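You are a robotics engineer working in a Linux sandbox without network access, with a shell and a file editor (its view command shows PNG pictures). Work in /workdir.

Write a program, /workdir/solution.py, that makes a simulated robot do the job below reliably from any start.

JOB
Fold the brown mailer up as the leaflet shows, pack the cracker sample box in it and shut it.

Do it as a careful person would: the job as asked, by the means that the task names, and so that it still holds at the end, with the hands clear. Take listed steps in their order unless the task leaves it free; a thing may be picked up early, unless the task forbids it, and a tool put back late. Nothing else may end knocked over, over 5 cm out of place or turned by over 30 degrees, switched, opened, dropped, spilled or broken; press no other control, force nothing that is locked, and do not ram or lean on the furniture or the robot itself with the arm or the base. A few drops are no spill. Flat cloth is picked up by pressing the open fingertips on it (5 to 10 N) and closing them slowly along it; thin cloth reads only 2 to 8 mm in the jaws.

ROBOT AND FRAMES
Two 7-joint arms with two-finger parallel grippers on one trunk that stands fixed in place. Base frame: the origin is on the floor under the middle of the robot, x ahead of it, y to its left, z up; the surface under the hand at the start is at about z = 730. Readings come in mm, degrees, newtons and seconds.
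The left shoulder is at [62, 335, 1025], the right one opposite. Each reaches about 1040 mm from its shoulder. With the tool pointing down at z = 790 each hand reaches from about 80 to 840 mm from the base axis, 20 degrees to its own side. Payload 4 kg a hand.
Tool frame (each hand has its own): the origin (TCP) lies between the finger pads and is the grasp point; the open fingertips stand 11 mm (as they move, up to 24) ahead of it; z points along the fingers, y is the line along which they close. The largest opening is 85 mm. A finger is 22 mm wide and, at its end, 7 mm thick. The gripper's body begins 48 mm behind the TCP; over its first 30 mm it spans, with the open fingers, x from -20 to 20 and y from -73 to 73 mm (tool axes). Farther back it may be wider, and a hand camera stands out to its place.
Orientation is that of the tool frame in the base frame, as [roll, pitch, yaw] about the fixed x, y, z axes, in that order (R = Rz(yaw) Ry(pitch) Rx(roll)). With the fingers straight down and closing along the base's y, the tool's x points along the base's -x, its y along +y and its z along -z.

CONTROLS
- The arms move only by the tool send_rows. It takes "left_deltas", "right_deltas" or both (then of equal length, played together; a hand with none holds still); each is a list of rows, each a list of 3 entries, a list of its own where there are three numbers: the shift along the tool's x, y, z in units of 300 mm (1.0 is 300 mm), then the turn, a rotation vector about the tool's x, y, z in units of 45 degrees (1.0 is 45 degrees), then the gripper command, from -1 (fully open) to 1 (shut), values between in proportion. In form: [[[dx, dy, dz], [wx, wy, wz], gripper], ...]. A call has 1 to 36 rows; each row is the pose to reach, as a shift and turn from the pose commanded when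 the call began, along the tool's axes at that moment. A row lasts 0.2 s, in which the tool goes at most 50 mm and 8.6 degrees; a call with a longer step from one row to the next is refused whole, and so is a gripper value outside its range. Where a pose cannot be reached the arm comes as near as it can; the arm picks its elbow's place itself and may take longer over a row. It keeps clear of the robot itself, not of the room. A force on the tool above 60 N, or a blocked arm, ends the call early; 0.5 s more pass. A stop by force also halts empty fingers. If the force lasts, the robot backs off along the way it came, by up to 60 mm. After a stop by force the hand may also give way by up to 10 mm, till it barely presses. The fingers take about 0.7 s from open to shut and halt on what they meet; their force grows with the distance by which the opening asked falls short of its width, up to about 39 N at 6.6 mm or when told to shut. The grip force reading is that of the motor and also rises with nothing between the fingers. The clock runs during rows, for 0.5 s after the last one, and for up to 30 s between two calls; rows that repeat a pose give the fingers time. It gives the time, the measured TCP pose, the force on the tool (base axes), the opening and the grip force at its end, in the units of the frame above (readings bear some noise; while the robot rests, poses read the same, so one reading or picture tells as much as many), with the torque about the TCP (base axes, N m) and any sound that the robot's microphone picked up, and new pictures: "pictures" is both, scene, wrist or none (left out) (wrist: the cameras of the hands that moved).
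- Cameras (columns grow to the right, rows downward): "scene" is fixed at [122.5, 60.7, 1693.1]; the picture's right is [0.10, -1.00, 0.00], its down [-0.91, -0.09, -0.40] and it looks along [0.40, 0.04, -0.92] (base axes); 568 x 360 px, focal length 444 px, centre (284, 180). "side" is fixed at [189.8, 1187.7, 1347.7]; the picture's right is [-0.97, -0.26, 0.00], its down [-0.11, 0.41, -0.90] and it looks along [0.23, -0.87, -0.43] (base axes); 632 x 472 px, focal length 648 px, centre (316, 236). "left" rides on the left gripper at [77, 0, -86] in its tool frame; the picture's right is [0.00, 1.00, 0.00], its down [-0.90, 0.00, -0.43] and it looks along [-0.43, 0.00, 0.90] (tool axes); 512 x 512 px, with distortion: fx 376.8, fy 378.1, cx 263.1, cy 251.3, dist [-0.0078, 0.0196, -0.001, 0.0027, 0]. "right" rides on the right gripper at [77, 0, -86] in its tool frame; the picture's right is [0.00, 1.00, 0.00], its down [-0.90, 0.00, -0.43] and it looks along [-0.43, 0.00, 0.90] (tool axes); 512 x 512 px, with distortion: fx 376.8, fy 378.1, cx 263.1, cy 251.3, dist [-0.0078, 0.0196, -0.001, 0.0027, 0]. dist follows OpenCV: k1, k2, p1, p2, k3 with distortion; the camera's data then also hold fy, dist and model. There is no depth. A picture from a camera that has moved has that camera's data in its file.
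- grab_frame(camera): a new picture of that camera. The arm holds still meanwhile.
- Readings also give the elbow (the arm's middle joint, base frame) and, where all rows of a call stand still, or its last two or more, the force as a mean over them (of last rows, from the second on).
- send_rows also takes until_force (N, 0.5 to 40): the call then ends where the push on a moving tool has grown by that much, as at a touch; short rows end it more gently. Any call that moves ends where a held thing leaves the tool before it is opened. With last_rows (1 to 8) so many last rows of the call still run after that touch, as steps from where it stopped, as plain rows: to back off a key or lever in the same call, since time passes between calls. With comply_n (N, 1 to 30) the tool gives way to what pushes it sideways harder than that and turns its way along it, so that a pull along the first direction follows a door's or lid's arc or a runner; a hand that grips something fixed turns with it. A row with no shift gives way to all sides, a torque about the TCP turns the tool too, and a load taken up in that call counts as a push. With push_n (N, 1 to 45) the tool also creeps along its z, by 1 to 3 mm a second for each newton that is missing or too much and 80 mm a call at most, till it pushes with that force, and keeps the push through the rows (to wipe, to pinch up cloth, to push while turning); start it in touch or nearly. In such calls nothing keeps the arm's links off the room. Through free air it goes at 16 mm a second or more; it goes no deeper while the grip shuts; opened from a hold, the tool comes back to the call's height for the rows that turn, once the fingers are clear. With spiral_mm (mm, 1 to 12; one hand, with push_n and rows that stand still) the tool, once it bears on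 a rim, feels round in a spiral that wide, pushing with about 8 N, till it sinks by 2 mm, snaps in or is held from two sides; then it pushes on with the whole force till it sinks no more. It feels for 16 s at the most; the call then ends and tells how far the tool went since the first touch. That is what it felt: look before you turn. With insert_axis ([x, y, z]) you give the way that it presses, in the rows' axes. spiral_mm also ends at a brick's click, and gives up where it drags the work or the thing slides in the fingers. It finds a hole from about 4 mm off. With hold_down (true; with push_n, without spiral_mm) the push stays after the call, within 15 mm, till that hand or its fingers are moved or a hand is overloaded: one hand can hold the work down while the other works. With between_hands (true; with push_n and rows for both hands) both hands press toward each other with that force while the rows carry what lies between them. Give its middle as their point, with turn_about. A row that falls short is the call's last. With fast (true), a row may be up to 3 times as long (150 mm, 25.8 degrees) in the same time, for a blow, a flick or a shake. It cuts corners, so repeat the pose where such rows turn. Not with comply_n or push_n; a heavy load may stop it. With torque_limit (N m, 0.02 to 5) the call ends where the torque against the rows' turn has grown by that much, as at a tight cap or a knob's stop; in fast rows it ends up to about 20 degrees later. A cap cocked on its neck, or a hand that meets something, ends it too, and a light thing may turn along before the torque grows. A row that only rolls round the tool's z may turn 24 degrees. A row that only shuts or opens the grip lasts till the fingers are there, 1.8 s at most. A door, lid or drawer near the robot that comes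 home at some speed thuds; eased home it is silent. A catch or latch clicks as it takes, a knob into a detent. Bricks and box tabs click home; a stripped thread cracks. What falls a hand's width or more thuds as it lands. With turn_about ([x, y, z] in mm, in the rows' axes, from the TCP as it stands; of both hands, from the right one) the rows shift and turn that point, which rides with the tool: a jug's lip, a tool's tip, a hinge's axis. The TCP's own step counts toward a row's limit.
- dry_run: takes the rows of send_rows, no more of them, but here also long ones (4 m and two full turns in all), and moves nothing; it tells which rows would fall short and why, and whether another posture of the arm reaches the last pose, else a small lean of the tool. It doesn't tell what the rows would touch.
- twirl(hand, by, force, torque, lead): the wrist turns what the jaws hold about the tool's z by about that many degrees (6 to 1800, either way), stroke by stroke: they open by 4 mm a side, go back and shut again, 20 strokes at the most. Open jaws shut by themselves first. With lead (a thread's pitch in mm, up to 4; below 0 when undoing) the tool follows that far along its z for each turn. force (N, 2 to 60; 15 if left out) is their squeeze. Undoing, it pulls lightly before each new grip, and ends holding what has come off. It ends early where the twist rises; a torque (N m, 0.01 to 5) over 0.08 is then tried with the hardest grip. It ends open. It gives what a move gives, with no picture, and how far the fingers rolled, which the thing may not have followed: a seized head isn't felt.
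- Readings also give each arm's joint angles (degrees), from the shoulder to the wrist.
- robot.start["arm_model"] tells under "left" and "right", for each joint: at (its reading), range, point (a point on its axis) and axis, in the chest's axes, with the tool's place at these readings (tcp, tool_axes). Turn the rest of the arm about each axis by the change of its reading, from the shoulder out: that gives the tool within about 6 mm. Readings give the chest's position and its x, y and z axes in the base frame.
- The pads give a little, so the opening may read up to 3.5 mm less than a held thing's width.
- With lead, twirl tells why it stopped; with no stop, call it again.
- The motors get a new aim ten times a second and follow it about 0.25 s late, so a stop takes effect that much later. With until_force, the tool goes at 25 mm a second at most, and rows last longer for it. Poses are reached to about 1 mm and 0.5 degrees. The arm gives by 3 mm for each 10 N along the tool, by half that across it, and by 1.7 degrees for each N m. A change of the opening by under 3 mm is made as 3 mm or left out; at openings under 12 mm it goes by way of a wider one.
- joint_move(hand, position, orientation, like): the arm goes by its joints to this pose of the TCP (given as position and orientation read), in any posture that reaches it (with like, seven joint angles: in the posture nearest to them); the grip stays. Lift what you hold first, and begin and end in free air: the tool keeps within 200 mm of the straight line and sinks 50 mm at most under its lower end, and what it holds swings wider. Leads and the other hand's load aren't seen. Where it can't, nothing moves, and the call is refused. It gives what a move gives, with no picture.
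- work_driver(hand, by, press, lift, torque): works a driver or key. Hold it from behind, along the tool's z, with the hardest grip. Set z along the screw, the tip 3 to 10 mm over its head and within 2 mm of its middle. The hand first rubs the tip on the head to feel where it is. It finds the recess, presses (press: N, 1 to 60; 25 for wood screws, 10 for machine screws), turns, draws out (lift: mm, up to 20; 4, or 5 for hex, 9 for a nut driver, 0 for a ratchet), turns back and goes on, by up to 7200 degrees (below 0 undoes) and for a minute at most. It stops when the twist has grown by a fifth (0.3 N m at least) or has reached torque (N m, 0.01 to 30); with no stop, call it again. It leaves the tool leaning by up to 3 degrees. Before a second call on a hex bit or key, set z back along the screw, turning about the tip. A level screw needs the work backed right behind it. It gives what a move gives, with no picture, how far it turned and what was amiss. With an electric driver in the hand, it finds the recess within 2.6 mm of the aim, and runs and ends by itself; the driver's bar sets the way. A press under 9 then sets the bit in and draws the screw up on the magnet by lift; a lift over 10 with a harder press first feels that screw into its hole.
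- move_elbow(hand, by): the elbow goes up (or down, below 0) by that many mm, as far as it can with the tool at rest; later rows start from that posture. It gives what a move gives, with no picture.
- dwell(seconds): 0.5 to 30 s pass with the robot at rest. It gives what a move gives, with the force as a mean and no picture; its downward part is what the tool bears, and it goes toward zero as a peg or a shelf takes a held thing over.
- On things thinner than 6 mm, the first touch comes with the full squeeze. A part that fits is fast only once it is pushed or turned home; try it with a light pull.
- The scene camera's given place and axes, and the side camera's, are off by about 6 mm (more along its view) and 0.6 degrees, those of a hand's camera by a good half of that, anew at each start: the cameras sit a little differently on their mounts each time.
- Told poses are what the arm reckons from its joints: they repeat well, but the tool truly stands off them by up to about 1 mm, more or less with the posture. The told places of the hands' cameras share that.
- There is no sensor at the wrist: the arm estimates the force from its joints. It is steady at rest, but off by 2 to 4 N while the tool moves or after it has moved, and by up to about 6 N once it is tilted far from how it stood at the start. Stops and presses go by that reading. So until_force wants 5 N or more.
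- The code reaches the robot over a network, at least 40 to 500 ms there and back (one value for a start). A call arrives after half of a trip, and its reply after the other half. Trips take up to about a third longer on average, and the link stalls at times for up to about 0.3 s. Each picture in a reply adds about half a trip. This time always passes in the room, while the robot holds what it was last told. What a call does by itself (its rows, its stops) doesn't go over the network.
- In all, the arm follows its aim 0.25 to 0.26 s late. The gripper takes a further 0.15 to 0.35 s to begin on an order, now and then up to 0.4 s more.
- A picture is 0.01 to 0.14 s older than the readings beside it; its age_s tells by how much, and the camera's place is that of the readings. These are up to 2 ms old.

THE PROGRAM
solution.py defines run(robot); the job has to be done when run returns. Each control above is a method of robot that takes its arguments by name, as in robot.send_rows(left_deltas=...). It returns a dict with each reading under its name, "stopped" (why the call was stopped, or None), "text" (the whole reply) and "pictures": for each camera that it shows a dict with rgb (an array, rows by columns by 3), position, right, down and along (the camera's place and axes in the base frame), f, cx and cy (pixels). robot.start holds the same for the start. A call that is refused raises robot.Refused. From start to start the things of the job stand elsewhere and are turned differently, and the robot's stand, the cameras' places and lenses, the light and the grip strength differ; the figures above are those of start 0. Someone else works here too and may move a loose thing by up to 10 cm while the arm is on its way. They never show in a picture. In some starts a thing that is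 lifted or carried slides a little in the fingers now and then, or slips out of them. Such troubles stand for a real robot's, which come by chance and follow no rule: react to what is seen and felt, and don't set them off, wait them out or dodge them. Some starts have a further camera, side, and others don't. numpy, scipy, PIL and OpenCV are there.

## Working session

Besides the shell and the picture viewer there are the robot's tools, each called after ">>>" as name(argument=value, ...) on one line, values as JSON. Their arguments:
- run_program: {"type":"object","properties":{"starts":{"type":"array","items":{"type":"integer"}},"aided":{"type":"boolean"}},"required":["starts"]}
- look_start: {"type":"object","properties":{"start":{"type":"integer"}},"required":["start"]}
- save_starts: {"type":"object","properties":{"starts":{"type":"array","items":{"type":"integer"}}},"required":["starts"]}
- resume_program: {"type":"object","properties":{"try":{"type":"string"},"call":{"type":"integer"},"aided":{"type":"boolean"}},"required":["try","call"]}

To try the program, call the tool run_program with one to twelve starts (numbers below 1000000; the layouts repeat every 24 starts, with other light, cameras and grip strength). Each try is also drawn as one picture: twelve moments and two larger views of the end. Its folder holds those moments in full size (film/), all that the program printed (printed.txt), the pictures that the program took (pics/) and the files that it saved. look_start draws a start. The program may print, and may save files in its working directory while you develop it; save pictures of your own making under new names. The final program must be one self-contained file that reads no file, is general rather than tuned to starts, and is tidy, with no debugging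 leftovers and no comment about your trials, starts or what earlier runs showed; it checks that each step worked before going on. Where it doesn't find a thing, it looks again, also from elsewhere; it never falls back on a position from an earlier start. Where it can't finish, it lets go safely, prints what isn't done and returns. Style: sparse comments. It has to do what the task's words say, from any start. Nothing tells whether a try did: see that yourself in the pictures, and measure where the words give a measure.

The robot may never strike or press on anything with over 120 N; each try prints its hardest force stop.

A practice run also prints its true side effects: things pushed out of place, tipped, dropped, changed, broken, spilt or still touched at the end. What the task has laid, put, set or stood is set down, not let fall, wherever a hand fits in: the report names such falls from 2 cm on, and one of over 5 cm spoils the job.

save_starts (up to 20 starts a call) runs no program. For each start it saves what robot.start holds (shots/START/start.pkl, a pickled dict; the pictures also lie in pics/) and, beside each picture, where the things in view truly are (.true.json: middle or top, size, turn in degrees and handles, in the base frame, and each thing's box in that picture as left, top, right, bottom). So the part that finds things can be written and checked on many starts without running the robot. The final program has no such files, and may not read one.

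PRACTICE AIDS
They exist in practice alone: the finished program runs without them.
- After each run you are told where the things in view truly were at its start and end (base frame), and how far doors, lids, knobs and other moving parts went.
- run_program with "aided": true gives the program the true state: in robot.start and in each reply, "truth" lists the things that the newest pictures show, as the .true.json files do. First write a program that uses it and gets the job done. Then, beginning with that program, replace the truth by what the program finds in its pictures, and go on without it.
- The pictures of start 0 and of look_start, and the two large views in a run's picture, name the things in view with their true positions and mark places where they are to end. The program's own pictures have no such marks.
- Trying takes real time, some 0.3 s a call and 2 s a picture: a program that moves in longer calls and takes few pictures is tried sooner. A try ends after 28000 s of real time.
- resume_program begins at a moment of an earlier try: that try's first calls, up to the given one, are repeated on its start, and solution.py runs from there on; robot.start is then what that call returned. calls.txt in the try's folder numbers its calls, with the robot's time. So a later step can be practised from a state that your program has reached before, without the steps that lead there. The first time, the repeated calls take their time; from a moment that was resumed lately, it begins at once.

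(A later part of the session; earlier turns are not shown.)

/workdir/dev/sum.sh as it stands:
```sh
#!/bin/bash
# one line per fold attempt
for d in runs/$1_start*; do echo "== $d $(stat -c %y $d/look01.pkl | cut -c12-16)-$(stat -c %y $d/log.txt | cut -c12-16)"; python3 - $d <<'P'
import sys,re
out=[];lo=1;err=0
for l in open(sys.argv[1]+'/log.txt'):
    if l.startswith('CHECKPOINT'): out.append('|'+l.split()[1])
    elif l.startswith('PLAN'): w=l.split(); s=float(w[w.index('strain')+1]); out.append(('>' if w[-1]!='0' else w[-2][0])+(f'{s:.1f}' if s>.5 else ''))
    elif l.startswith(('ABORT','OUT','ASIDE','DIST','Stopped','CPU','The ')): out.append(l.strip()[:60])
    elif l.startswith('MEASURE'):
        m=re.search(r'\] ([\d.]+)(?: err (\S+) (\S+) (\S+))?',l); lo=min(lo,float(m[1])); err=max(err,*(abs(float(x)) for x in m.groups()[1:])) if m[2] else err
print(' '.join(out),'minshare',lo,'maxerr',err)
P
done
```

>>> run_program(starts=[135,109,83,235,260,285,310,339], aided=true)

```text
start 135: the program ran to its end; ended at 907 s after 454 calls; force stops 0; side effects: none; picture: runs/055_start135/film.png
truly, at the start (base frame, mm): brown mailer middle [547.0, 81.0, 731.0], turned -85.0 degrees; cracker sample box middle [507.0, -204.0, 744.0], turned -116.0 degrees; brown mailer inside top [551.0, 82.0, 733.0], turned -85.0 degrees; brown mailer right inner wall middle [565.0, -102.0, 731.0], turned to 0.0 degrees (shut 90.0, open 0.0); brown mailer right wall top middle [562.0, -73.0, 731.0], turned to 0.0 degrees (shut 90.0, open 0.0); brown mailer right front ear middle [472.0, -48.0, 731.0], turned to -0.0 degrees (shut 90.0, open 0.0); brown mailer right outer wall middle [559.0, -43.0, 731.0], turned to 0.0 degrees (shut 90.0,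 open 0.0); brown mailer left wall top middle [532.0, 235.0, 731.0], turned to 0.0 degrees (shut 90.0, open 0.0); brown mailer left inner wall middle [529.0, 265.0, 731.0], turned to 0.0 degrees (shut 90.0, open 0.0); brown mailer left outer wall middle [535.0, 206.0, 731.0], turned to 0.0 degrees (shut 90.0, open 0.0); brown mailer left front ear middle [449.0, 195.0, 731.0], turned to -0.0 degrees (shut 90.0, open 0.0); brown mailer right back ear middle [645.0, -32.0, 731.0], turned to 0.0 degrees (shut 90.0, open 0.0); brown mailer left back ear middle [622.0, 211.0, 731.0], turned to 0.0 degrees (shut 90.0, open 0.0); mailer leaflet middle [808.0, -210.0, 863.0], turned -139.0 degrees; brown mailer front wall middle [460.0, 73.0, 731.0], turned to 0.0 degrees (shut 90.0, open 0.0); brown mailer back wall middle [635.0, 90.0, 731.0], turned to -0.0 degrees (shut 90.0, open 0.0)
truly, at the end (base frame, mm): brown mailer middle [489.0, -57.0, 731.0], turned 51.0 degrees; cracker sample box middle [483.0, -69.0, 747.0], turned 54.0 degrees; brown mailer inside top [486.0, -55.0, 733.0], turned 51.0 degrees; brown mailer left wall top middle [429.0, -131.0, 785.0], turned to 78.5 degrees (shut 90.0, open 0.0); brown mailer left front ear middle [456.0, -153.0, 757.0], turned to 89.5 degrees (shut 90.0, open 0.0); brown mailer left lid wing middle [436.0, -125.0, 763.0], turned to 92.7 degrees (shut 90.0, open 0.0); brown mailer left inner wall middle [432.0, -128.0, 760.0], turned to 100.6 degrees (shut 90.0, open 0.0); brown mailer left outer wall middle [427.0, -134.0, 758.0], turned to 89.6 degrees (shut 90.0, open 0.0); brown mailer right wall top middle [549.0, 17.0, 785.0], turned to 77.6 degrees (shut 90.0, open 0.0); brown mailer lid middle [489.0, -57.0,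 782.0], turned to 90.8 degrees (shut 90.0, open 0.0); brown mailer left back ear middle [403.0, -110.0, 756.0], turned to 89.6 degrees (shut 90.0, open 0.0); brown mailer right back ear middle [523.0, 38.0, 756.0], turned to 89.6 degrees (shut 90.0, open 0.0); brown mailer front wall middle [537.0, -96.0, 758.0], turned to 89.0 degrees (shut 90.0, open 0.0); brown mailer tuck flap middle [535.0, -94.0, 757.0], turned to 88.7 degrees (shut 90.0, open 0.0); brown mailer right lid wing middle [544.0, 8.0, 763.0], turned to 95.4 degrees (shut 90.0, open 0.0); brown mailer right inner wall middle [547.0, 14.0, 760.0], turned to 101.5 degrees (shut 90.0, open 0.0)
truly, parts that move: brown mailer right inner wall turns from 90 (shut) to 0 (open) degrees: 0 at the start, 0 to 123.5 on the way, 101.5 at the end; brown mailer right wall top turns from 90 (shut) to 0 (open) degrees: 0 at the start, 0 to 79.3 on the way, 77.6 at the end; brown mailer right front ear turns from 90 (shut) to 0 (open) degrees: -0 at the start, -69.2 to 155.2 on the way, 89.6 at the end; brown mailer right outer wall turns from 90 (shut) to 0 (open) degrees: 0 at the start, 0 to 90.5 on the way, 89.6 at the end; brown mailer left wall top turns from 90 (shut) to 0 (open) degrees: 0 at the start, 0 to 80.3 on the way, 78.5 at the end; brown mailer left inner wall turns from 90 (shut) to 0 (open) degrees: 0 at the start, 0 to 140.5 on the way, 100.6 at the end; brown mailer left outer wall turns from 90 (shut) to 0 (open) degrees: 0 at the start, 0 to 90.6 on the way, 89.6 at the end; brown mailer left front ear turns from 90 (shut) to 0 (open) degrees: -0 at the start, -69.2 to 154.3 on the way, 89.5 at the end

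start 109: the program ran to its end; ended at 1089 s after 502 calls; force stops 0; side effects: none; picture: runs/055_start109/film.png
truly, at the start (base frame, mm): brown mailer middle [623.0, -104.0, 731.0], turned -47.0 degrees; cracker sample box middle [462.0, -280.0, 744.0], turned 89.0 degrees; brown mailer inside top [626.0, -101.0, 733.0], turned -47.0 degrees; brown mailer left inner wall middle [496.0, 30.0, 731.0], turned to 0.0 degrees (shut 90.0, open 0.0); brown mailer left wall top middle [516.0, 9.0, 731.0], turned to 0.0 degrees (shut 90.0, open 0.0); brown mailer left back ear middle [602.0, 44.0, 731.0], turned to 0.0 degrees (shut 90.0, open 0.0); brown mailer left outer wall middle [537.0, -13.0, 731.0], turned to 0.0 degrees (shut 90.0, open 0.0); mailer leaflet middle [702.0, -466.0, 863.0], turned -150.0 degrees; brown mailer left lid wing middle [678.0, 94.0, 731.0], turned to 0.0 degrees (shut 90.0, open 0.0); brown mailer left front ear middle [476.0, -75.0, 731.0], turned to -0.0 degrees (shut 90.0, open 0.0); brown mailer back wall middle [687.0, -44.0, 731.0], turned to -0.0 degrees (shut 90.0, open 0.0); brown mailer lid middle [750.0, 16.0, 731.0], turned to -0.0 degrees (shut 90.0, open 0.0); brown mailer front wall middle [559.0, -164.0, 731.0], turned to 0.0 degrees (shut 90.0, open 0.0); brown mailer right front ear middle [643.0, -252.0, 731.0], turned to -0.0 degrees (shut 90.0, open 0.0); brown mailer tuck flap middle [810.0, 72.0, 731.0], turned to -0.0 degrees (shut 90.0, open 0.0)
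truly, at the end (base frame, mm): brown mailer middle [491.0, -60.0, 731.0], turned 50.0 degrees; cracker sample box middle [501.0, -49.0, 747.0], turned -128.0 degrees; brown mailer inside top [488.0, -57.0, 733.0], turned 50.0 degrees; brown mailer left wall top middle [430.0, -133.0, 785.0], turned to 77.7 degrees (shut 90.0, open 0.0); brown mailer left front ear middle [457.0, -155.0, 757.0], turned to 89.5 degrees (shut 90.0, open 0.0); brown mailer left lid wing middle [436.0, -127.0, 763.0], turned to 90.1 degrees (shut 90.0, open 0.0); brown mailer left inner wall middle [433.0, -130.0, 760.0], turned to 101.3 degrees (shut 90.0, open 0.0); brown mailer left outer wall middle [428.0, -136.0, 758.0], turned to 89.6 degrees (shut 90.0, open 0.0); brown mailer right wall top middle [551.0, 14.0, 785.0], turned to 84.5 degrees (shut 90.0, open 0.0); brown mailer lid middle [491.0, -59.0, 782.0], turned to 90.8 degrees (shut 90.0, open 0.0); brown mailer left back ear middle [404.0, -112.0, 756.0], turned to 89.6 degrees (shut 90.0, open 0.0); brown mailer right back ear middle [525.0, 35.0, 756.0], turned to 89.5 degrees (shut 90.0, open 0.0); brown mailer front wall middle [539.0, -99.0, 758.0], turned to 89.0 degrees (shut 90.0, open 0.0); brown mailer tuck flap middle [536.0, -97.0, 757.0], turned to 88.8 degrees (shut 90.0, open 0.0); brown mailer right lid wing middle [546.0, 6.0, 763.0], turned to 93.6 degrees (shut 90.0, open 0.0); brown mailer right inner wall middle [549.0, 11.0, 759.0], turned to 94.7 degrees (shut 90.0, open 0.0)
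truly, parts that move: brown mailer left inner wall turns from 90 (shut) to 0 (open) degrees: 0 at the start, 0 to 140.4 on the way, 101.3 at the end; brown mailer left wall top turns from 90 (shut) to 0 (open) degrees: 0 at the start, 0 to 80.6 on the way, 77.7 at the end; brown mailer left back ear turns from 90 (shut) to 0 (open) degrees: 0 at the start, -35.8 to 141.8 on the way, 89.6 at the end; brown mailer left outer wall turns from 90 (shut) to 0 (open) degrees: 0 at the start, 0 to 90.6 on the way, 89.6 at the end; brown mailer left lid wing turns from 90 (shut) to 0 (open) degrees: 0 at the start, 0 to 156.4 on the way, 90.1 at the end; brown mailer left front ear turns from 90 (shut) to 0 (open) degrees: -0 at the start, -72.7 to 153.2 on the way, 89.5 at the end; brown mailer back wall turns from 90 (shut) to 0 (open) degrees: -0 at the start, -0 to 148.8 on the way, 91.4 at the end; brown mailer lid turns from 90 (shut) to 0 (open) degrees: -0 at the start, -57.1 to 90.8 on the way, 90.8 at the end

start 83: the program ran to its end; ended at 1166 s after 510 calls; force stops 0; side effects: none; picture: runs/055_start83/film.png
truly, at the start (base frame, mm): brown mailer middle [604.0, 284.0, 731.0], turned -70.0 degrees; cracker sample box middle [431.0, 45.0, 744.0], turned 157.0 degrees; brown mailer inside top [607.0, 286.0, 733.0], turned -70.0 degrees; brown mailer left inner wall middle [540.0, 457.0, 731.0], turned to 0.0 degrees (shut 90.0, open 0.0); brown mailer left wall top middle [550.0, 430.0, 731.0], turned to 0.0 degrees (shut 90.0, open 0.0); brown mailer right front ear middle [564.0, 140.0, 731.0], turned to -0.0 degrees (shut 90.0, open 0.0); brown mailer left outer wall middle [560.0, 402.0, 731.0], turned to 0.0 degrees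 (shut 90.0, open 0.0); brown mailer left back ear middle [643.0, 429.0, 731.0], turned to 0.0 degrees (shut 90.0, open 0.0); brown mailer left front ear middle [480.0, 369.0, 731.0], turned to -0.0 degrees (shut 90.0, open 0.0); brown mailer front wall middle [521.0, 254.0, 731.0], turned to 0.0 degrees (shut 90.0, open 0.0); brown mailer left lid wing middle [732.0, 445.0, 731.0], turned to 0.0 degrees (shut 90.0, open 0.0); brown mailer right inner wall middle [667.0, 112.0, 731.0], turned to 0.0 degrees (shut 90.0, open 0.0); brown mailer right wall top middle [657.0, 139.0, 731.0], turned to 0.0 degrees (shut 90.0, open 0.0); brown mailer right outer wall middle [647.0, 167.0, 731.0], turned to 0.0 degrees (shut 90.0, open 0.0); brown mailer back wall middle [686.0, 315.0, 731.0], turned to -0.0 degrees (shut 90.0, open 0.0); brown mailer lid middle [767.0, 345.0, 731.0], turned to -0.0 degrees (shut 90.0, open 0.0)
truly, at the end (base frame, mm): brown mailer middle [493.0, 60.0, 731.0], turned 130.0 degrees; cracker sample box middle [484.0, 73.0, 747.0], turned -50.0 degrees; brown mailer inside top [490.0, 58.0, 733.0], turned 130.0 degrees; brown mailer right wall top middle [432.0, 133.0, 785.0], turned to 82.5 degrees (shut 90.0, open 0.0); brown mailer right front ear middle [458.0, 155.0, 757.0], turned to 89.5 degrees (shut 90.0, open 0.0); brown mailer right lid wing middle [439.0, 126.0, 763.0], turned to 95.8 degrees (shut 90.0, open 0.0); brown mailer right outer wall middle [430.0, 136.0, 758.0], turned to 89.5 degrees (shut 90.0, open 0.0); brown mailer right inner wall middle [434.0, 130.0, 759.0], turned to 96.7 degrees (shut 90.0, open 0.0); brown mailer left wall top middle [554.0, -12.0, 785.0], turned to 78.5 degrees (shut 90.0, open 0.0);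 brown mailer lid middle [493.0, 60.0, 782.0], turned to 90.8 degrees (shut 90.0, open 0.0); brown mailer right back ear middle [406.0, 111.0, 756.0], turned to 89.6 degrees (shut 90.0, open 0.0); brown mailer left back ear middle [528.0, -34.0, 756.0], turned to 89.6 degrees (shut 90.0, open 0.0); brown mailer front wall middle [540.0, 100.0, 758.0], turned to 89.0 degrees (shut 90.0, open 0.0); brown mailer tuck flap middle [538.0, 98.0, 757.0], turned to 88.8 degrees (shut 90.0, open 0.0); brown mailer left lid wing middle [549.0, -4.0, 763.0], turned to 95.1 degrees (shut 90.0, open 0.0); brown mailer back wall middle [446.0, 21.0, 758.0], turned to 91.4 degrees (shut 90.0, open 0.0)
truly, parts that move: brown mailer left inner wall turns from 90 (shut) to 0 (open) degrees: 0 at the start, 0 to 140.4 on the way, 100.6 at the end; brown mailer left wall top turns from 90 (shut) to 0 (open) degrees: 0 at the start, 0 to 80.4 on the way, 78.5 at the end; brown mailer right front ear turns from 90 (shut) to 0 (open) degrees: -0 at the start, -45.7 to 148.7 on the way, 89.5 at the end; brown mailer left outer wall turns from 90 (shut) to 0 (open) degrees: 0 at the start, 0 to 90.6 on the way, 89.6 at the end; brown mailer left back ear turns from 90 (shut) to 0 (open) degrees: 0 at the start, -64.1 to 144 on the way, 89.6 at the end; brown mailer left front ear turns from 90 (shut) to 0 (open) degrees: -0 at the start, -45.7 to 153.9 on the way, 89.5 at the end; brown mailer front wall turns from 90 (shut) to 0 (open) degrees: 0 at the start, 0 to 151 on the way, 89 at the end; brown mailer left lid wing turns from 90 (shut) to 0 (open) degrees: 0 at the start, -0.5 to 164.8 on the way, 95.1 at the end

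start 235: the program ran to its end; ended at 1100 s after 516 calls; force stops 0; side effects: none; picture: runs/055_start235/film.png
truly, at the start (base frame, mm): brown mailer middle [582.0, 226.0, 731.0], turned -148.0 degrees; cracker sample box middle [448.0, -77.0, 744.0], turned -21.0 degrees; brown mailer inside top [585.0, 223.0, 733.0], turned -148.0 degrees; brown mailer right lid wing middle [587.0, 20.0, 731.0], turned to 0.0 degrees (shut 90.0, open 0.0); brown mailer right back ear middle [525.0, 87.0, 731.0], turned to 0.0 degrees (shut 90.0, open 0.0); brown mailer left front ear middle [639.0, 364.0, 731.0], turned to -0.0 degrees (shut 90.0, open 0.0); brown mailer front wall middle [536.0, 300.0, 731.0], turned to 0.0 degrees (shut 90.0, open 0.0); brown mailer right inner wall middle [427.0, 128.0, 731.0], turned to 0.0 degrees (shut 90.0, open 0.0); brown mailer right wall top middle [451.0, 143.0, 731.0], turned to 0.0 degrees (shut 90.0, open 0.0); brown mailer right outer wall middle [477.0, 159.0, 731.0], turned to 0.0 degrees (shut 90.0, open 0.0); brown mailer left outer wall middle [688.0, 293.0, 731.0], turned to 0.0 degrees (shut 90.0, open 0.0); brown mailer left wall top middle [713.0, 308.0, 731.0], turned to 0.0 degrees (shut 90.0, open 0.0); brown mailer lid middle [675.0, 78.0, 731.0], turned to -0.0 degrees (shut 90.0, open 0.0); brown mailer left inner wall middle [738.0, 324.0, 731.0], turned to 0.0 degrees (shut 90.0, open 0.0); brown mailer right front ear middle [433.0, 234.0, 731.0], turned to -0.0 degrees (shut 90.0, open 0.0); brown mailer back wall middle [629.0, 151.0, 731.0], turned to -0.0 degrees (shut 90.0, open 0.0)
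truly, at the end (base frame, mm): brown mailer middle [489.0, 64.0, 731.0], turned 130.0 degrees; cracker sample box middle [502.0, 51.0, 747.0], turned 130.0 degrees; brown mailer inside top [486.0, 61.0, 733.0], turned 130.0 degrees; brown mailer right wall top middle [428.0, 136.0, 785.0], turned to 81.9 degrees (shut 90.0, open 0.0); brown mailer right front ear middle [455.0, 159.0, 757.0], turned to 89.5 degrees (shut 90.0, open 0.0); brown mailer right lid wing middle [435.0, 130.0, 763.0], turned to 94.1 degrees (shut 90.0, open 0.0); brown mailer right outer wall middle [426.0, 139.0, 758.0], turned to 89.5 degrees (shut 90.0, open 0.0); brown mailer right inner wall middle [430.0, 134.0, 759.0], turned to 97.3 degrees (shut 90.0, open 0.0); brown mailer left wall top middle [550.0, -9.0, 785.0], turned to 78.5 degrees (shut 90.0, open 0.0); brown mailer lid middle [489.0, 63.0, 782.0], turned to 90.8 degrees (shut 90.0, open 0.0); brown mailer right back ear middle [402.0, 115.0, 756.0], turned to 89.6 degrees (shut 90.0, open 0.0); brown mailer left back ear middle [524.0, -31.0, 756.0], turned to 89.6 degrees (shut 90.0, open 0.0); brown mailer front wall middle [537.0, 103.0, 758.0], turned to 89.1 degrees (shut 90.0, open 0.0); brown mailer tuck flap middle [534.0, 101.0, 757.0], turned to 88.7 degrees (shut 90.0, open 0.0); brown mailer left lid wing middle [545.0, -1.0, 763.0], turned to 95.1 degrees (shut 90.0, open 0.0); brown mailer left inner wall middle [548.0, -7.0, 760.0], turned to 100.6 degrees (shut 90.0, open 0.0)
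truly, parts that move: brown mailer right lid wing turns from 90 (shut) to 0 (open) degrees: 0 at the start, 0 to 163 on the way, 94.1 at the end; brown mailer right back ear turns from 90 (shut) to 0 (open) degrees: 0 at the start, -52 to 142.2 on the way, 89.6 at the end; brown mailer left front ear turns from 90 (shut) to 0 (open) degrees: -0 at the start, -54.4 to 151.3 on the way, 89.5 at the end; brown mailer front wall turns from 90 (shut) to 0 (open) degrees: 0 at the start, 0 to 153.5 on the way, 89.1 at the end; brown mailer right inner wall turns from 90 (shut) to 0 (open) degrees: 0 at the start, 0 to 125.1 on the way, 97.3 at the end; brown mailer right wall top turns from 90 (shut) to 0 (open) degrees: 0 at the start, 0 to 83.7 on the way, 81.9 at the end; brown mailer right outer wall turns from 90 (shut) to 0 (open) degrees: 0 at the start, 0 to 90.5 on the way, 89.5 at the end; brown mailer left outer wall turns from 90 (shut) to 0 (open) degrees: 0 at the start, 0 to 90.6 on the way, 89.6 at the end

start 260: the program ran to its end; ended at 1028 s after 539 calls; force stops 0; side effects: none; picture: runs/055_start260/film.png
truly, at the start (base frame, mm): brown mailer middle [634.0, -165.0, 731.0], turned -66.0 degrees; cracker sample box middle [387.0, -286.0, 744.0], turned -164.0 degrees; brown mailer inside top [638.0, -163.0, 733.0], turned -66.0 degrees; brown mailer left front ear middle [505.0, -89.0, 731.0], turned to -0.0 degrees (shut 90.0, open 0.0); brown mailer left inner wall middle [559.0, 3.0, 731.0], turned to 0.0 degrees (shut 90.0, open 0.0); brown mailer left wall top middle [571.0, -23.0, 731.0], turned to 0.0 degrees (shut 90.0, open 0.0); brown mailer left outer wall middle [583.0, -51.0, 731.0], turned to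 0.0 degrees (shut 90.0, open 0.0); brown mailer right front ear middle [604.0, -312.0, 731.0], turned to -0.0 degrees (shut 90.0, open 0.0); brown mailer front wall middle [554.0, -201.0, 731.0], turned to 0.0 degrees (shut 90.0, open 0.0); mailer leaflet middle [799.0, -446.0, 863.0], turned -149.0 degrees; brown mailer left back ear middle [664.0, -18.0, 731.0], turned to 0.0 degrees (shut 90.0, open 0.0); brown mailer right wall top middle [697.0, -307.0, 731.0], turned to 0.0 degrees (shut 90.0, open 0.0); brown mailer right inner wall middle [709.0, -333.0, 731.0], turned to 0.0 degrees (shut 90.0, open 0.0); brown mailer right outer wall middle [685.0, -279.0, 731.0], turned to 0.0 degrees (shut 90.0, open 0.0); brown mailer back wall middle [715.0, -129.0, 731.0], turned to -0.0 degrees (shut 90.0, open 0.0)
truly, at the end (base frame, mm): brown mailer middle [520.0, -155.0, 731.0], turned 41.0 degrees; cracker sample box middle [513.0, -161.0, 747.0], turned 41.0 degrees; brown mailer inside top [517.0, -152.0, 733.0], turned 41.0 degrees; brown mailer left wall top middle [448.0, -217.0, 785.0], turned to 78.6 degrees (shut 90.0, open 0.0); brown mailer left front ear middle [471.0, -243.0, 757.0], turned to 89.5 degrees (shut 90.0, open 0.0); brown mailer left lid wing middle [456.0, -212.0, 763.0], turned to 93.5 degrees (shut 90.0, open 0.0); brown mailer left inner wall middle [451.0, -215.0, 760.0], turned to 100.5 degrees (shut 90.0, open 0.0); brown mailer left outer wall middle [446.0, -219.0, 758.0], turned to 89.6 degrees (shut 90.0, open 0.0); brown mailer lid middle [520.0, -154.0, 782.0], turned to 90.8 degrees (shut 90.0, open 0.0); brown mailer left back ear middle [426.0, -192.0, 756.0], turned to 89.6 degrees (shut 90.0, open 0.0); brown mailer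 front wall middle [561.0, -201.0, 758.0], turned to 89.0 degrees (shut 90.0, open 0.0); brown mailer right wall top middle [592.0, -92.0, 785.0], turned to 81.6 degrees (shut 90.0, open 0.0); brown mailer tuck flap middle [559.0, -199.0, 757.0], turned to 88.8 degrees (shut 90.0, open 0.0); brown mailer right back ear middle [569.0, -67.0, 756.0], turned to 89.6 degrees (shut 90.0, open 0.0); brown mailer back wall middle [480.0, -109.0, 758.0], turned to 91.4 degrees (shut 90.0, open 0.0); brown mailer right lid wing middle [585.0, -99.0, 763.0], turned to 92.5 degrees (shut 90.0, open 0.0)
truly, parts that move: brown mailer left front ear turns from 90 (shut) to 0 (open) degrees: -0 at the start, -56.2 to 160.9 on the way, 89.5 at the end; brown mailer left inner wall turns from 90 (shut) to 0 (open) degrees: 0 at the start, 0 to 139.9 on the way, 100.5 at the end; brown mailer left wall top turns from 90 (shut) to 0 (open) degrees: 0 at the start, 0 to 80.3 on the way, 78.6 at the end; brown mailer left outer wall turns from 90 (shut) to 0 (open) degrees: 0 at the start, -0.1 to 90.6 on the way, 89.6 at the end; brown mailer right front ear turns from 90 (shut) to 0 (open) degrees: -0 at the start, -56.2 to 148.4 on the way, 89.5 at the end; brown mailer front wall turns from 90 (shut) to 0 (open) degrees: 0 at the start, 0 to 154 on the way, 89 at the end; brown mailer left back ear turns from 90 (shut) to 0 (open) degrees: 0 at the start, -57 to 126.3 on the way, 89.6 at the end; brown mailer right wall top turns from 90 (shut) to 0 (open) degrees: 0 at the start, 0 to 83.8 on the way, 81.6 at the end

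start 285: the program ran to its end; ended at 842 s after 450 calls; force stops 0; side effects: none; picture: runs/055_start285/film.png
truly, at the start (base frame, mm): brown mailer middle [619.0, 154.0, 731.0], turned -115.0 degrees; cracker sample box middle [584.0, -157.0, 744.0], turned 109.0 degrees; brown mailer inside top [623.0, 152.0, 733.0], turned -115.0 degrees; brown mailer right inner wall middle [542.0, -13.0, 731.0], turned to 0.0 degrees (shut 90.0, open 0.0); brown mailer right wall top middle [555.0, 13.0, 731.0], turned to 0.0 degrees (shut 90.0, open 0.0); brown mailer right outer wall middle [567.0, 41.0, 731.0], turned to 0.0 degrees (shut 90.0, open 0.0); brown mailer right back ear middle [647.0, 7.0, 731.0], turned to 0.0 degrees (shut 90.0, open 0.0); brown mailer front wall middle [540.0, 191.0, 731.0], turned to 0.0 degrees (shut 90.0, open 0.0); brown mailer right front ear middle [490.0, 79.0, 731.0], turned to -0.0 degrees (shut 90.0, open 0.0); brown mailer left front ear middle [592.0, 301.0, 731.0], turned to -0.0 degrees (shut 90.0, open 0.0); brown mailer right lid wing middle [735.0, -16.0, 731.0], turned to 0.0 degrees (shut 90.0, open 0.0); brown mailer left outer wall middle [672.0, 268.0, 731.0], turned to 0.0 degrees (shut 90.0, open 0.0); brown mailer left wall top middle [684.0, 295.0, 731.0], turned to 0.0 degrees (shut 90.0, open 0.0); brown mailer left inner wall middle [696.0, 321.0, 731.0], turned to 0.0 degrees (shut 90.0, open 0.0); brown mailer back wall middle [699.0, 117.0, 731.0], turned to -0.0 degrees (shut 90.0, open 0.0); mailer leaflet middle [869.0, -247.0, 863.0], turned -129.0 degrees
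truly, at the end (base frame, mm): brown mailer middle [489.0, -61.0, 731.0], turned 50.0 degrees; cracker sample box middle [505.0, -41.0, 747.0], turned -130.0 degrees; brown mailer inside top [486.0, -58.0, 733.0], turned 50.0 degrees; brown mailer left wall top middle [427.0, -133.0, 785.0], turned to 79.9 degrees (shut 90.0, open 0.0); brown mailer left front ear middle [454.0, -156.0, 757.0], turned to 89.5 degrees (shut 90.0, open 0.0); brown mailer left lid wing middle [434.0, -126.0, 763.0], turned to 94.1 degrees (shut 90.0, open 0.0); brown mailer left inner wall middle [430.0, -130.0, 760.0], turned to 99.2 degrees (shut 90.0, open 0.0); brown mailer left outer wall middle [425.0, -136.0, 758.0], turned to 89.6 degrees (shut 90.0, open 0.0); brown mailer right wall top middle [550.0, 12.0, 785.0], turned to 87.3 degrees (shut 90.0, open 0.0); brown mailer lid middle [489.0, -60.0, 782.0], turned to 90.8 degrees (shut 90.0, open 0.0); brown mailer left back ear middle [402.0, -111.0, 756.0], turned to 89.6 degrees (shut 90.0, open 0.0); brown mailer right back ear middle [525.0, 34.0, 756.0], turned to 89.5 degrees (shut 90.0, open 0.0); brown mailer front wall middle [536.0, -101.0, 758.0], turned to 89.0 degrees (shut 90.0, open 0.0); brown mailer tuck flap middle [534.0, -99.0, 757.0], turned to 88.8 degrees (shut 90.0, open 0.0); brown mailer right lid wing middle [545.0, 4.0, 763.0], turned to 93.5 degrees (shut 90.0, open 0.0); brown mailer right outer wall middle [553.0, 15.0, 758.0], turned to 89.5 degrees (shut 90.0, open 0.0)
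truly, parts that move: brown mailer right inner wall turns from 90 (shut) to 0 (open) degrees: 0 at the start, 0 to 123.3 on the way, 91.9 at the end; brown mailer right wall top turns from 90 (shut) to 0 (open) degrees: 0 at the start, 0 to 89.4 on the way, 87.3 at the end; brown mailer right outer wall turns from 90 (shut) to 0 (open) degrees: 0 at the start, 0 to 91.1 on the way, 89.5 at the end; brown mailer right back ear turns from 90 (shut) to 0 (open) degrees: 0 at the start, -33.1 to 144.1 on the way, 89.5 at the end; brown mailer front wall turns from 90 (shut) to 0 (open) degrees: 0 at the start, 0 to 151 on the way, 89 at the end; brown mailer right front ear turns from 90 (shut) to 0 (open) degrees: -0 at the start, -45.3 to 149.7 on the way, 89.5 at the end; brown mailer left front ear turns from 90 (shut) to 0 (open) degrees: -0 at the start, -45.3 to 151.4 on the way, 89.5 at the end; brown mailer right lid wing turns from 90 (shut) to 0 (open) degrees: 0 at the start, -0.3 to 164 on the way, 93.5 at the end

start 310: the program ran to its end; ended at 992 s after 450 calls; force stops 0; side effects: none; picture: runs/055_start310/film.png
truly, at the start (base frame, mm): brown mailer middle [586.0, 89.0, 731.0], turned -131.0 degrees; cracker sample box middle [509.0, -197.0, 744.0], turned -123.0 degrees; brown mailer inside top [589.0, 86.0, 733.0], turned -131.0 degrees; brown mailer front wall middle [520.0, 146.0, 731.0], turned to 0.0 degrees (shut 90.0, open 0.0); brown mailer left front ear middle [600.0, 238.0, 731.0], turned to -0.0 degrees (shut 90.0, open 0.0); brown mailer right front ear middle [441.0, 53.0, 731.0], turned to -0.0 degrees (shut 90.0, open 0.0); brown mailer left outer wall middle [668.0, 183.0, 731.0], turned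 to 0.0 degrees (shut 90.0, open 0.0); brown mailer left wall top middle [687.0, 206.0, 731.0], turned to 0.0 degrees (shut 90.0, open 0.0); brown mailer right outer wall middle [504.0, -6.0, 731.0], turned to 0.0 degrees (shut 90.0, open 0.0); brown mailer left inner wall middle [707.0, 228.0, 731.0], turned to 0.0 degrees (shut 90.0, open 0.0); brown mailer back wall middle [653.0, 31.0, 731.0], turned to -0.0 degrees (shut 90.0, open 0.0); brown mailer right wall top middle [485.0, -29.0, 731.0], turned to 0.0 degrees (shut 90.0, open 0.0); brown mailer right back ear middle [572.0, -61.0, 731.0], turned to 0.0 degrees (shut 90.0, open 0.0); brown mailer right inner wall middle [466.0, -51.0, 731.0], turned to 0.0 degrees (shut 90.0, open 0.0); brown mailer left back ear middle [732.0, 124.0, 731.0], turned to 0.0 degrees (shut 90.0, open 0.0); brown mailer right lid wing middle [650.0, -107.0, 731.0], turned to 0.0 degrees (shut 90.0, open 0.0)
truly, at the end (base frame, mm): brown mailer middle [490.0, -60.0, 731.0], turned 50.0 degrees; cracker sample box middle [486.0, -70.0, 747.0], turned 49.0 degrees; brown mailer inside top [487.0, -58.0, 733.0], turned 50.0 degrees; brown mailer left wall top middle [430.0, -133.0, 785.0], turned to 78.0 degrees (shut 90.0, open 0.0); brown mailer left front ear middle [456.0, -156.0, 757.0], turned to 89.5 degrees (shut 90.0, open 0.0); brown mailer left lid wing middle [436.0, -127.0, 763.0], turned to 92.7 degrees (shut 90.0, open 0.0); brown mailer left inner wall middle [432.0, -130.0, 760.0], turned to 101.0 degrees (shut 90.0, open 0.0); brown mailer left outer wall middle [427.0, -136.0, 758.0], turned to 89.6 degrees (shut 90.0, open 0.0); brown mailer right wall top middle [551.0, 13.0, 785.0], turned to 80.8 degrees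 (shut 90.0, open 0.0); brown mailer lid middle [490.0, -60.0, 782.0], turned to 90.8 degrees (shut 90.0, open 0.0); brown mailer left back ear middle [404.0, -112.0, 756.0], turned to 89.6 degrees (shut 90.0, open 0.0); brown mailer right back ear middle [525.0, 35.0, 756.0], turned to 89.6 degrees (shut 90.0, open 0.0); brown mailer front wall middle [538.0, -100.0, 758.0], turned to 89.0 degrees (shut 90.0, open 0.0); brown mailer tuck flap middle [536.0, -98.0, 757.0], turned to 88.7 degrees (shut 90.0, open 0.0); brown mailer right lid wing middle [546.0, 5.0, 763.0], turned to 93.4 degrees (shut 90.0, open 0.0); brown mailer right inner wall middle [549.0, 10.0, 760.0], turned to 98.3 degrees (shut 90.0, open 0.0)
truly, parts that move: brown mailer front wall turns from 90 (shut) to 0 (open) degrees: 0 at the start, 0 to 153.2 on the way, 89 at the end; brown mailer left front ear turns from 90 (shut) to 0 (open) degrees: -0 at the start, -53.3 to 161.3 on the way, 89.5 at the end; brown mailer right front ear turns from 90 (shut) to 0 (open) degrees: -0 at the start, -53.3 to 150.1 on the way, 89.5 at the end; brown mailer left outer wall turns from 90 (shut) to 0 (open) degrees: 0 at the start, 0 to 90.6 on the way, 89.6 at the end; brown mailer left wall top turns from 90 (shut) to 0 (open) degrees: 0 at the start, 0 to 79.9 on the way, 78 at the end; brown mailer right outer wall turns from 90 (shut) to 0 (open) degrees: 0 at the start, 0 to 92.3 on the way, 89.5 at the end; brown mailer left inner wall turns from 90 (shut) to 0 (open) degrees: 0 at the start, 0 to 140.8 on the way, 101 at the end; brown mailer back wall turns from 90 (shut) to 0 (open) degrees: -0 at the start, -0 to 152.4 on the way, 91.4 at the end

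start 339: the program ran to its end; ended at 1005 s after 471 calls; force stops 0; side effects: none; picture: runs/055_start339/film.png
truly, at the start (base frame, mm): brown mailer middle [573.0, 223.0, 731.0], turned 6.0 degrees; cracker sample box middle [415.0, 1.0, 744.0], turned -88.0 degrees; brown mailer inside top [572.0, 227.0, 733.0], turned 6.0 degrees; brown mailer left front ear middle [461.0, 124.0, 731.0], turned to -0.0 degrees (shut 90.0, open 0.0); brown mailer left lid wing middle [447.0, 387.0, 731.0], turned to 0.0 degrees (shut 90.0, open 0.0); brown mailer front wall middle [582.0, 136.0, 731.0], turned to 0.0 degrees (shut 90.0, open 0.0); brown mailer tuck flap middle [544.0, 479.0, 731.0], turned to 0.0 degrees (shut 90.0, open 0.0); brown mailer lid middle [553.0, 397.0, 731.0], turned to -0.0 degrees (shut 90.0, open 0.0); brown mailer left wall top middle [419.0, 206.0, 731.0], turned to 0.0 degrees (shut 90.0, open 0.0); brown mailer left outer wall middle [448.0, 209.0, 731.0], turned to 0.0 degrees (shut 90.0, open 0.0); brown mailer left back ear middle [442.0, 296.0, 731.0], turned to 0.0 degrees (shut 90.0, open 0.0); brown mailer left inner wall middle [390.0, 203.0, 731.0], turned to 0.0 degrees (shut 90.0, open 0.0); brown mailer back wall middle [563.0, 311.0, 731.0], turned to -0.0 degrees (shut 90.0, open 0.0); brown mailer right lid wing middle [659.0, 411.0, 731.0], turned to 0.0 degrees (shut 90.0, open 0.0); brown mailer right front ear middle [704.0, 151.0, 731.0], turned to -0.0 degrees (shut 90.0, open 0.0); mailer leaflet middle [827.0, -105.0, 863.0], turned -123.0 degrees
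truly, at the end (base frame, mm): brown mailer middle [491.0, 63.0, 731.0], turned 130.0 degrees; cracker sample box middle [507.0, 46.0, 747.0], turned 129.0 degrees; brown mailer inside top [488.0, 61.0, 733.0], turned 130.0 degrees; brown mailer right wall top middle [430.0, 136.0, 785.0], turned to 78.3 degrees (shut 90.0, open 0.0); brown mailer right front ear middle [457.0, 159.0, 757.0], turned to 89.5 degrees (shut 90.0, open 0.0); brown mailer right lid wing middle [437.0, 129.0, 763.0], turned to 95.1 degrees (shut 90.0, open 0.0); brown mailer right inner wall middle [432.0, 133.0, 760.0], turned to 100.7 degrees (shut 90.0, open 0.0); brown mailer right outer wall middle [428.0, 139.0, 758.0], turned to 89.6 degrees (shut 90.0, open 0.0); brown mailer left wall top middle [552.0, -10.0, 785.0], turned to 82.5 degrees (shut 90.0, open 0.0); brown mailer lid middle [491.0, 63.0, 782.0], turned to 90.8 degrees (shut 90.0, open 0.0); brown mailer right back ear middle [404.0, 115.0, 756.0], turned to 89.6 degrees (shut 90.0, open 0.0); brown mailer left back ear middle [526.0, -31.0, 756.0], turned to 89.6 degrees (shut 90.0, open 0.0); brown mailer front wall middle [539.0, 103.0, 758.0], turned to 89.0 degrees (shut 90.0, open 0.0); brown mailer tuck flap middle [536.0, 101.0, 757.0], turned to 88.8 degrees (shut 90.0, open 0.0); brown mailer left lid wing middle [547.0, -2.0, 763.0], turned to 92.9 degrees (shut 90.0, open 0.0); brown mailer left inner wall middle [550.0, -7.0, 759.0], turned to 96.7 degrees (shut 90.0, open 0.0)
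truly, parts that move: brown mailer left front ear turns from 90 (shut) to 0 (open) degrees: -0 at the start, -53.5 to 152.2 on the way, 89.5 at the end; brown mailer left lid wing turns from 90 (shut) to 0 (open) degrees: 0 at the start, -0.6 to 160.9 on the way, 92.9 at the end; brown mailer front wall turns from 90 (shut) to 0 (open) degrees: 0 at the start, 0 to 153.2 on the way, 89 at the end; brown mailer tuck flap turns from 90 (shut) to 0 (open) degrees: 0 at the start, -9 to 143.1 on the way, 88.8 at the end; brown mailer lid turns from 90 (shut) to 0 (open) degrees: -0 at the start, -64.3 to 90.8 on the way, 90.8 at the end; brown mailer left wall top turns from 90 (shut) to 0 (open) degrees: 0 at the start, 0 to 84.4 on the way, 82.5 at the end; brown mailer left outer wall turns from 90 (shut) to 0 (open) degrees: 0 at the start, 0 to 90.6 on the way, 89.5 at the end; brown mailer left back ear turns from 90 (shut) to 0 (open) degrees: 0 at the start, -58.3 to 143.4 on the way, 89.6 at the end
```

```bash
cd /workdir && dev/sum.sh 055; grep -h -B1 "in hand" runs/055*/log.txt | tr -s ' ' | grep -v '^--' | cut -c1-90 | paste - -
```

```text
== runs/055_start109 02:31-02:58
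|0 > > >0.6 l0.7 |1 r |2 > l |3 > l |4 > l |5 r |6 > l |7 r |8 > r |9 > l |10 l |11 > l The cracker box is packed and the mailer is shut. CPU 40.197836477 270 MB minshare 0.8 maxerr 2.2
== runs/055_start135 02:31-02:54
|0 > > r |1 l |2 > l |3 > r |4 l |5 r |6 > l |7 > r |8 r |9 > l |10 l |11 > l The cracker box is packed and the mailer is shut. CPU 35.794506669 270 MB minshare 0.87 maxerr 2.3
== runs/055_start235 02:31-02:57
|0 > > >0.6 ASIDE 0.05980725578503472 [370. -30. -49.] r |1 l |2 > l |3 > r |4 l |5 > r |6 > l |7 l DISTURBED l |8 > r |9 > l |10 l |11 > r The cracker box is packed and the mailer is shut. CPU 38.108703588 268 MB minshare 0.88 maxerr 1.7
== runs/055_start260 02:31-02:56
|0 > > >0.6 l |1 r |2 > r |3 > r |4 l |5 > ABORT at 1 air False > ABORT at 1 air False >0.6 ABORT at 1 air False >0.8 ABORT at 1 air False r1.1 |6 > l |7 r |8 > r |9 > l |10 l |11 > l The cracker box is packed and the mailer is shut. CPU 46.897079255 269 MB minshare 0.72 maxerr 6.1
== runs/055_start285 02:31-02:53
|0 l |1 > l |2 l |3 > r |4 l |5 > r |6 l |7 > r |8 > r |9 l |10 > r |11 > l The cracker box is packed and the mailer is shut. CPU 29.053021882 269 MB minshare 0.82 maxerr 2.4
== runs/055_start310 02:31-02:56
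|0 l |1 > l |2 l |3 > r |4 l l |5 r |6 l |7 l OUT OF REACH > r |8 r |9 > l |10 l |11 > l The cracker box is packed and the mailer is shut. CPU 31.104508969 268 MB minshare 0.73 maxerr 7.5
== runs/055_start339 02:31-02:56
|0 > r |1 l |2 l |3 > l |4 > l |5 > r |6 > l |7 l |8 > r |9 > l |10 l |11 > r The cracker box is packed and the mailer is shut. CPU 37.922567472 269 MB minshare 0.78 maxerr 1.5
== runs/055_start83 02:31-03:00
|0 > l l |1 > l |2 > l |3 > r |4 l |5 > r |6 > l |7 l |8 > r |9 > l |10 l |11 > r The cracker box is packed and the mailer is shut. CPU 48.617619482 268 MB minshare 0.76 maxerr 1.4
 crackers [641.4 -96. 91. ] 0.41 err [-1.2 -4.9 -1. ] 0	 in hand [-2.4 4.4 93.5]
 crackers [ 544.9 60. -120. ] 0.42 err [-2.4 -2.7 -3. ] 0	 in hand [-1.3 -1.9 93.3]
 crackers [ 371.3 -37.4 -104. ] 0.39 err [ 6.2 -3.9 -56. ] 0	 in hand [ 6.7 3.7 38.8]
 crackers [609.9 84.1 -88. ] 0.39 err [ 1.9 -0.8 3. ] 0	 in hand [ 2.7 0.3 92.9]
 crackers [ 638.1 -123.1 -93. ] 0.48 err [-4.9 -2.9 -3. ] 0	 in hand [ 1.6 -2.5 94.2]
 crackers [543.2 67.5 154. ] 0.37 err [11.1 3.1 44. ] 0	 in hand [ 8.9 -2.6 93.5]
 crackers [ 520.5 94.1 -122. ] 0.47 err [-5.9 0.2 -1. ] 0	 in hand [ 3.5 -0.6 93.7]
 crackers [609.3 81.2 -94. ] 0.34 err [ 8.8 -0.7 -4. ] 0	 in hand [ 7. 1.1 94.1]
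 crackers [640.5 56.2 88. ] 0.43 err [-0.8 -1.3 -1. ] 0	 in hand [ 0.2 -1. 95. ]
```

```bash
cd /workdir && ls dev && wc -l dev/*.py solution.py && cat dev/mk.py && ls runs | tail -20
```

```text
core.py
crop.py
dbg.py
e1.py
e10.py
e11.py
e12.py
e13.py
e14.py
e15.py
e16.py
e17.py
e18.py
e2.py
e3.py
e4.py
e5.py
e6.py
e7.py
e8.py
e9.py
ed.py
fit.py
hh.py
job.py
layouts.pkl
lib0.py
map.py
mk.py
model.py
mont.py
names.py
off.py
plan.py
rect.py
s1.py
s2.py
sides.py
sight.py
skills.py
st.sh
sum.sh
t1.py
t10.py
t11.py
t12.py
t13.py
t14.py
t15.py
t16.py
t17.py
t18.py
t19.py
t2.py
t20.py
t21.py
t3.py
t4.py
t5.py
t6.py
t7.py
t8.py
t9.py
x.py
x1.py
y.py
   266 dev/core.py
    10 dev/crop.py
    57 dev/dbg.py
    23 dev/e1.py
    30 dev/e10.py
    11 dev/e11.py
    31 dev/e12.py
    30 dev/e13.py
    36 dev/e14.py
    28 dev/e15.py
     3 dev/e16.py
    10 dev/e17.py
     6 dev/e18.py
    25 dev/e2.py
    28 dev/e3.py
    16 dev/e4.py
    32 dev/e5.py
    14 dev/e6.py
    27 dev/e7.py
    22 dev/e8.py
     8 dev/e9.py
     4 dev/ed.py
   146 dev/fit.py
    24 dev/hh.py
   307 dev/job.py
   113 dev/lib0.py
    17 dev/map.py
     9 dev/mk.py
    88 dev/model.py
    11 dev/mont.py
    15 dev/names.py
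    24 dev/off.py
   253 dev/plan.py
    15 dev/rect.py
    10 dev/s1.py
    15 dev/s2.py
    16 dev/sides.py
    71 dev/sight.py
   287 dev/skills.py
    12 dev/t1.py
    12 dev/t10.py
     7 dev/t11.py
    12 dev/t12.py
     7 dev/t13.py
    13 dev/t14.py
    10 dev/t15.py
    15 dev/t16.py
    10 dev/t17.py
    10 dev/t18.py
     4 dev/t19.py
    10 dev/t2.py
     9 dev/t20.py
     8 dev/t21.py
    10 dev/t3.py
    29 dev/t4.py
    10 dev/t5.py
    10 dev/t6.py
    17 dev/t7.py
    28 dev/t8.py
    14 dev/t9.py
    51 dev/x.py
    13 dev/x1.py
    57 dev/y.py
  1478 solution.py
  3994 total
# mk.py [stop=N] [run step]: builds solution.py; with run and step, prints the call to resume from
import sys,pickle,base64,os
rest=[a for a in sys.argv[1:] if '=' not in a]; opts=dict(a.split('=') for a in sys.argv[1:] if '=' in a); saved=''
if rest:
    d='runs/'+rest[0]; s=pickle.load(open(d+'/state.pkl','rb'))[int(rest[1])]
    calls=[l.split() for l in open(d+'/calls.txt') if l.split()[0].isdigit()]
    print('resume',rest[0],min(calls,key=lambda l:abs(float(l[1])-s['t']))[:4]); saved=base64.b64encode(pickle.dumps(s)).decode()
open('solution.py','w').write(''.join(open(f'dev/{p}.py').read() for p in 'core dbg model sight fit skills plan job'.split())+f'\nSAVED={saved!r}\nSTOP={opts.get("stop",0)}\n'+(open(opts['add']).read() if 'add' in opts else ''))
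compile(open('solution.py').read(),'solution.py','exec')
053_start23
053_start4
053_start5
054_start109
054_start135
054_start160
054_start185
054_start210
054_start26
054_start36
054_start56
054_start83
055_start109
055_start135
055_start235
055_start260
055_start285
055_start310
055_start339
055_start83
```

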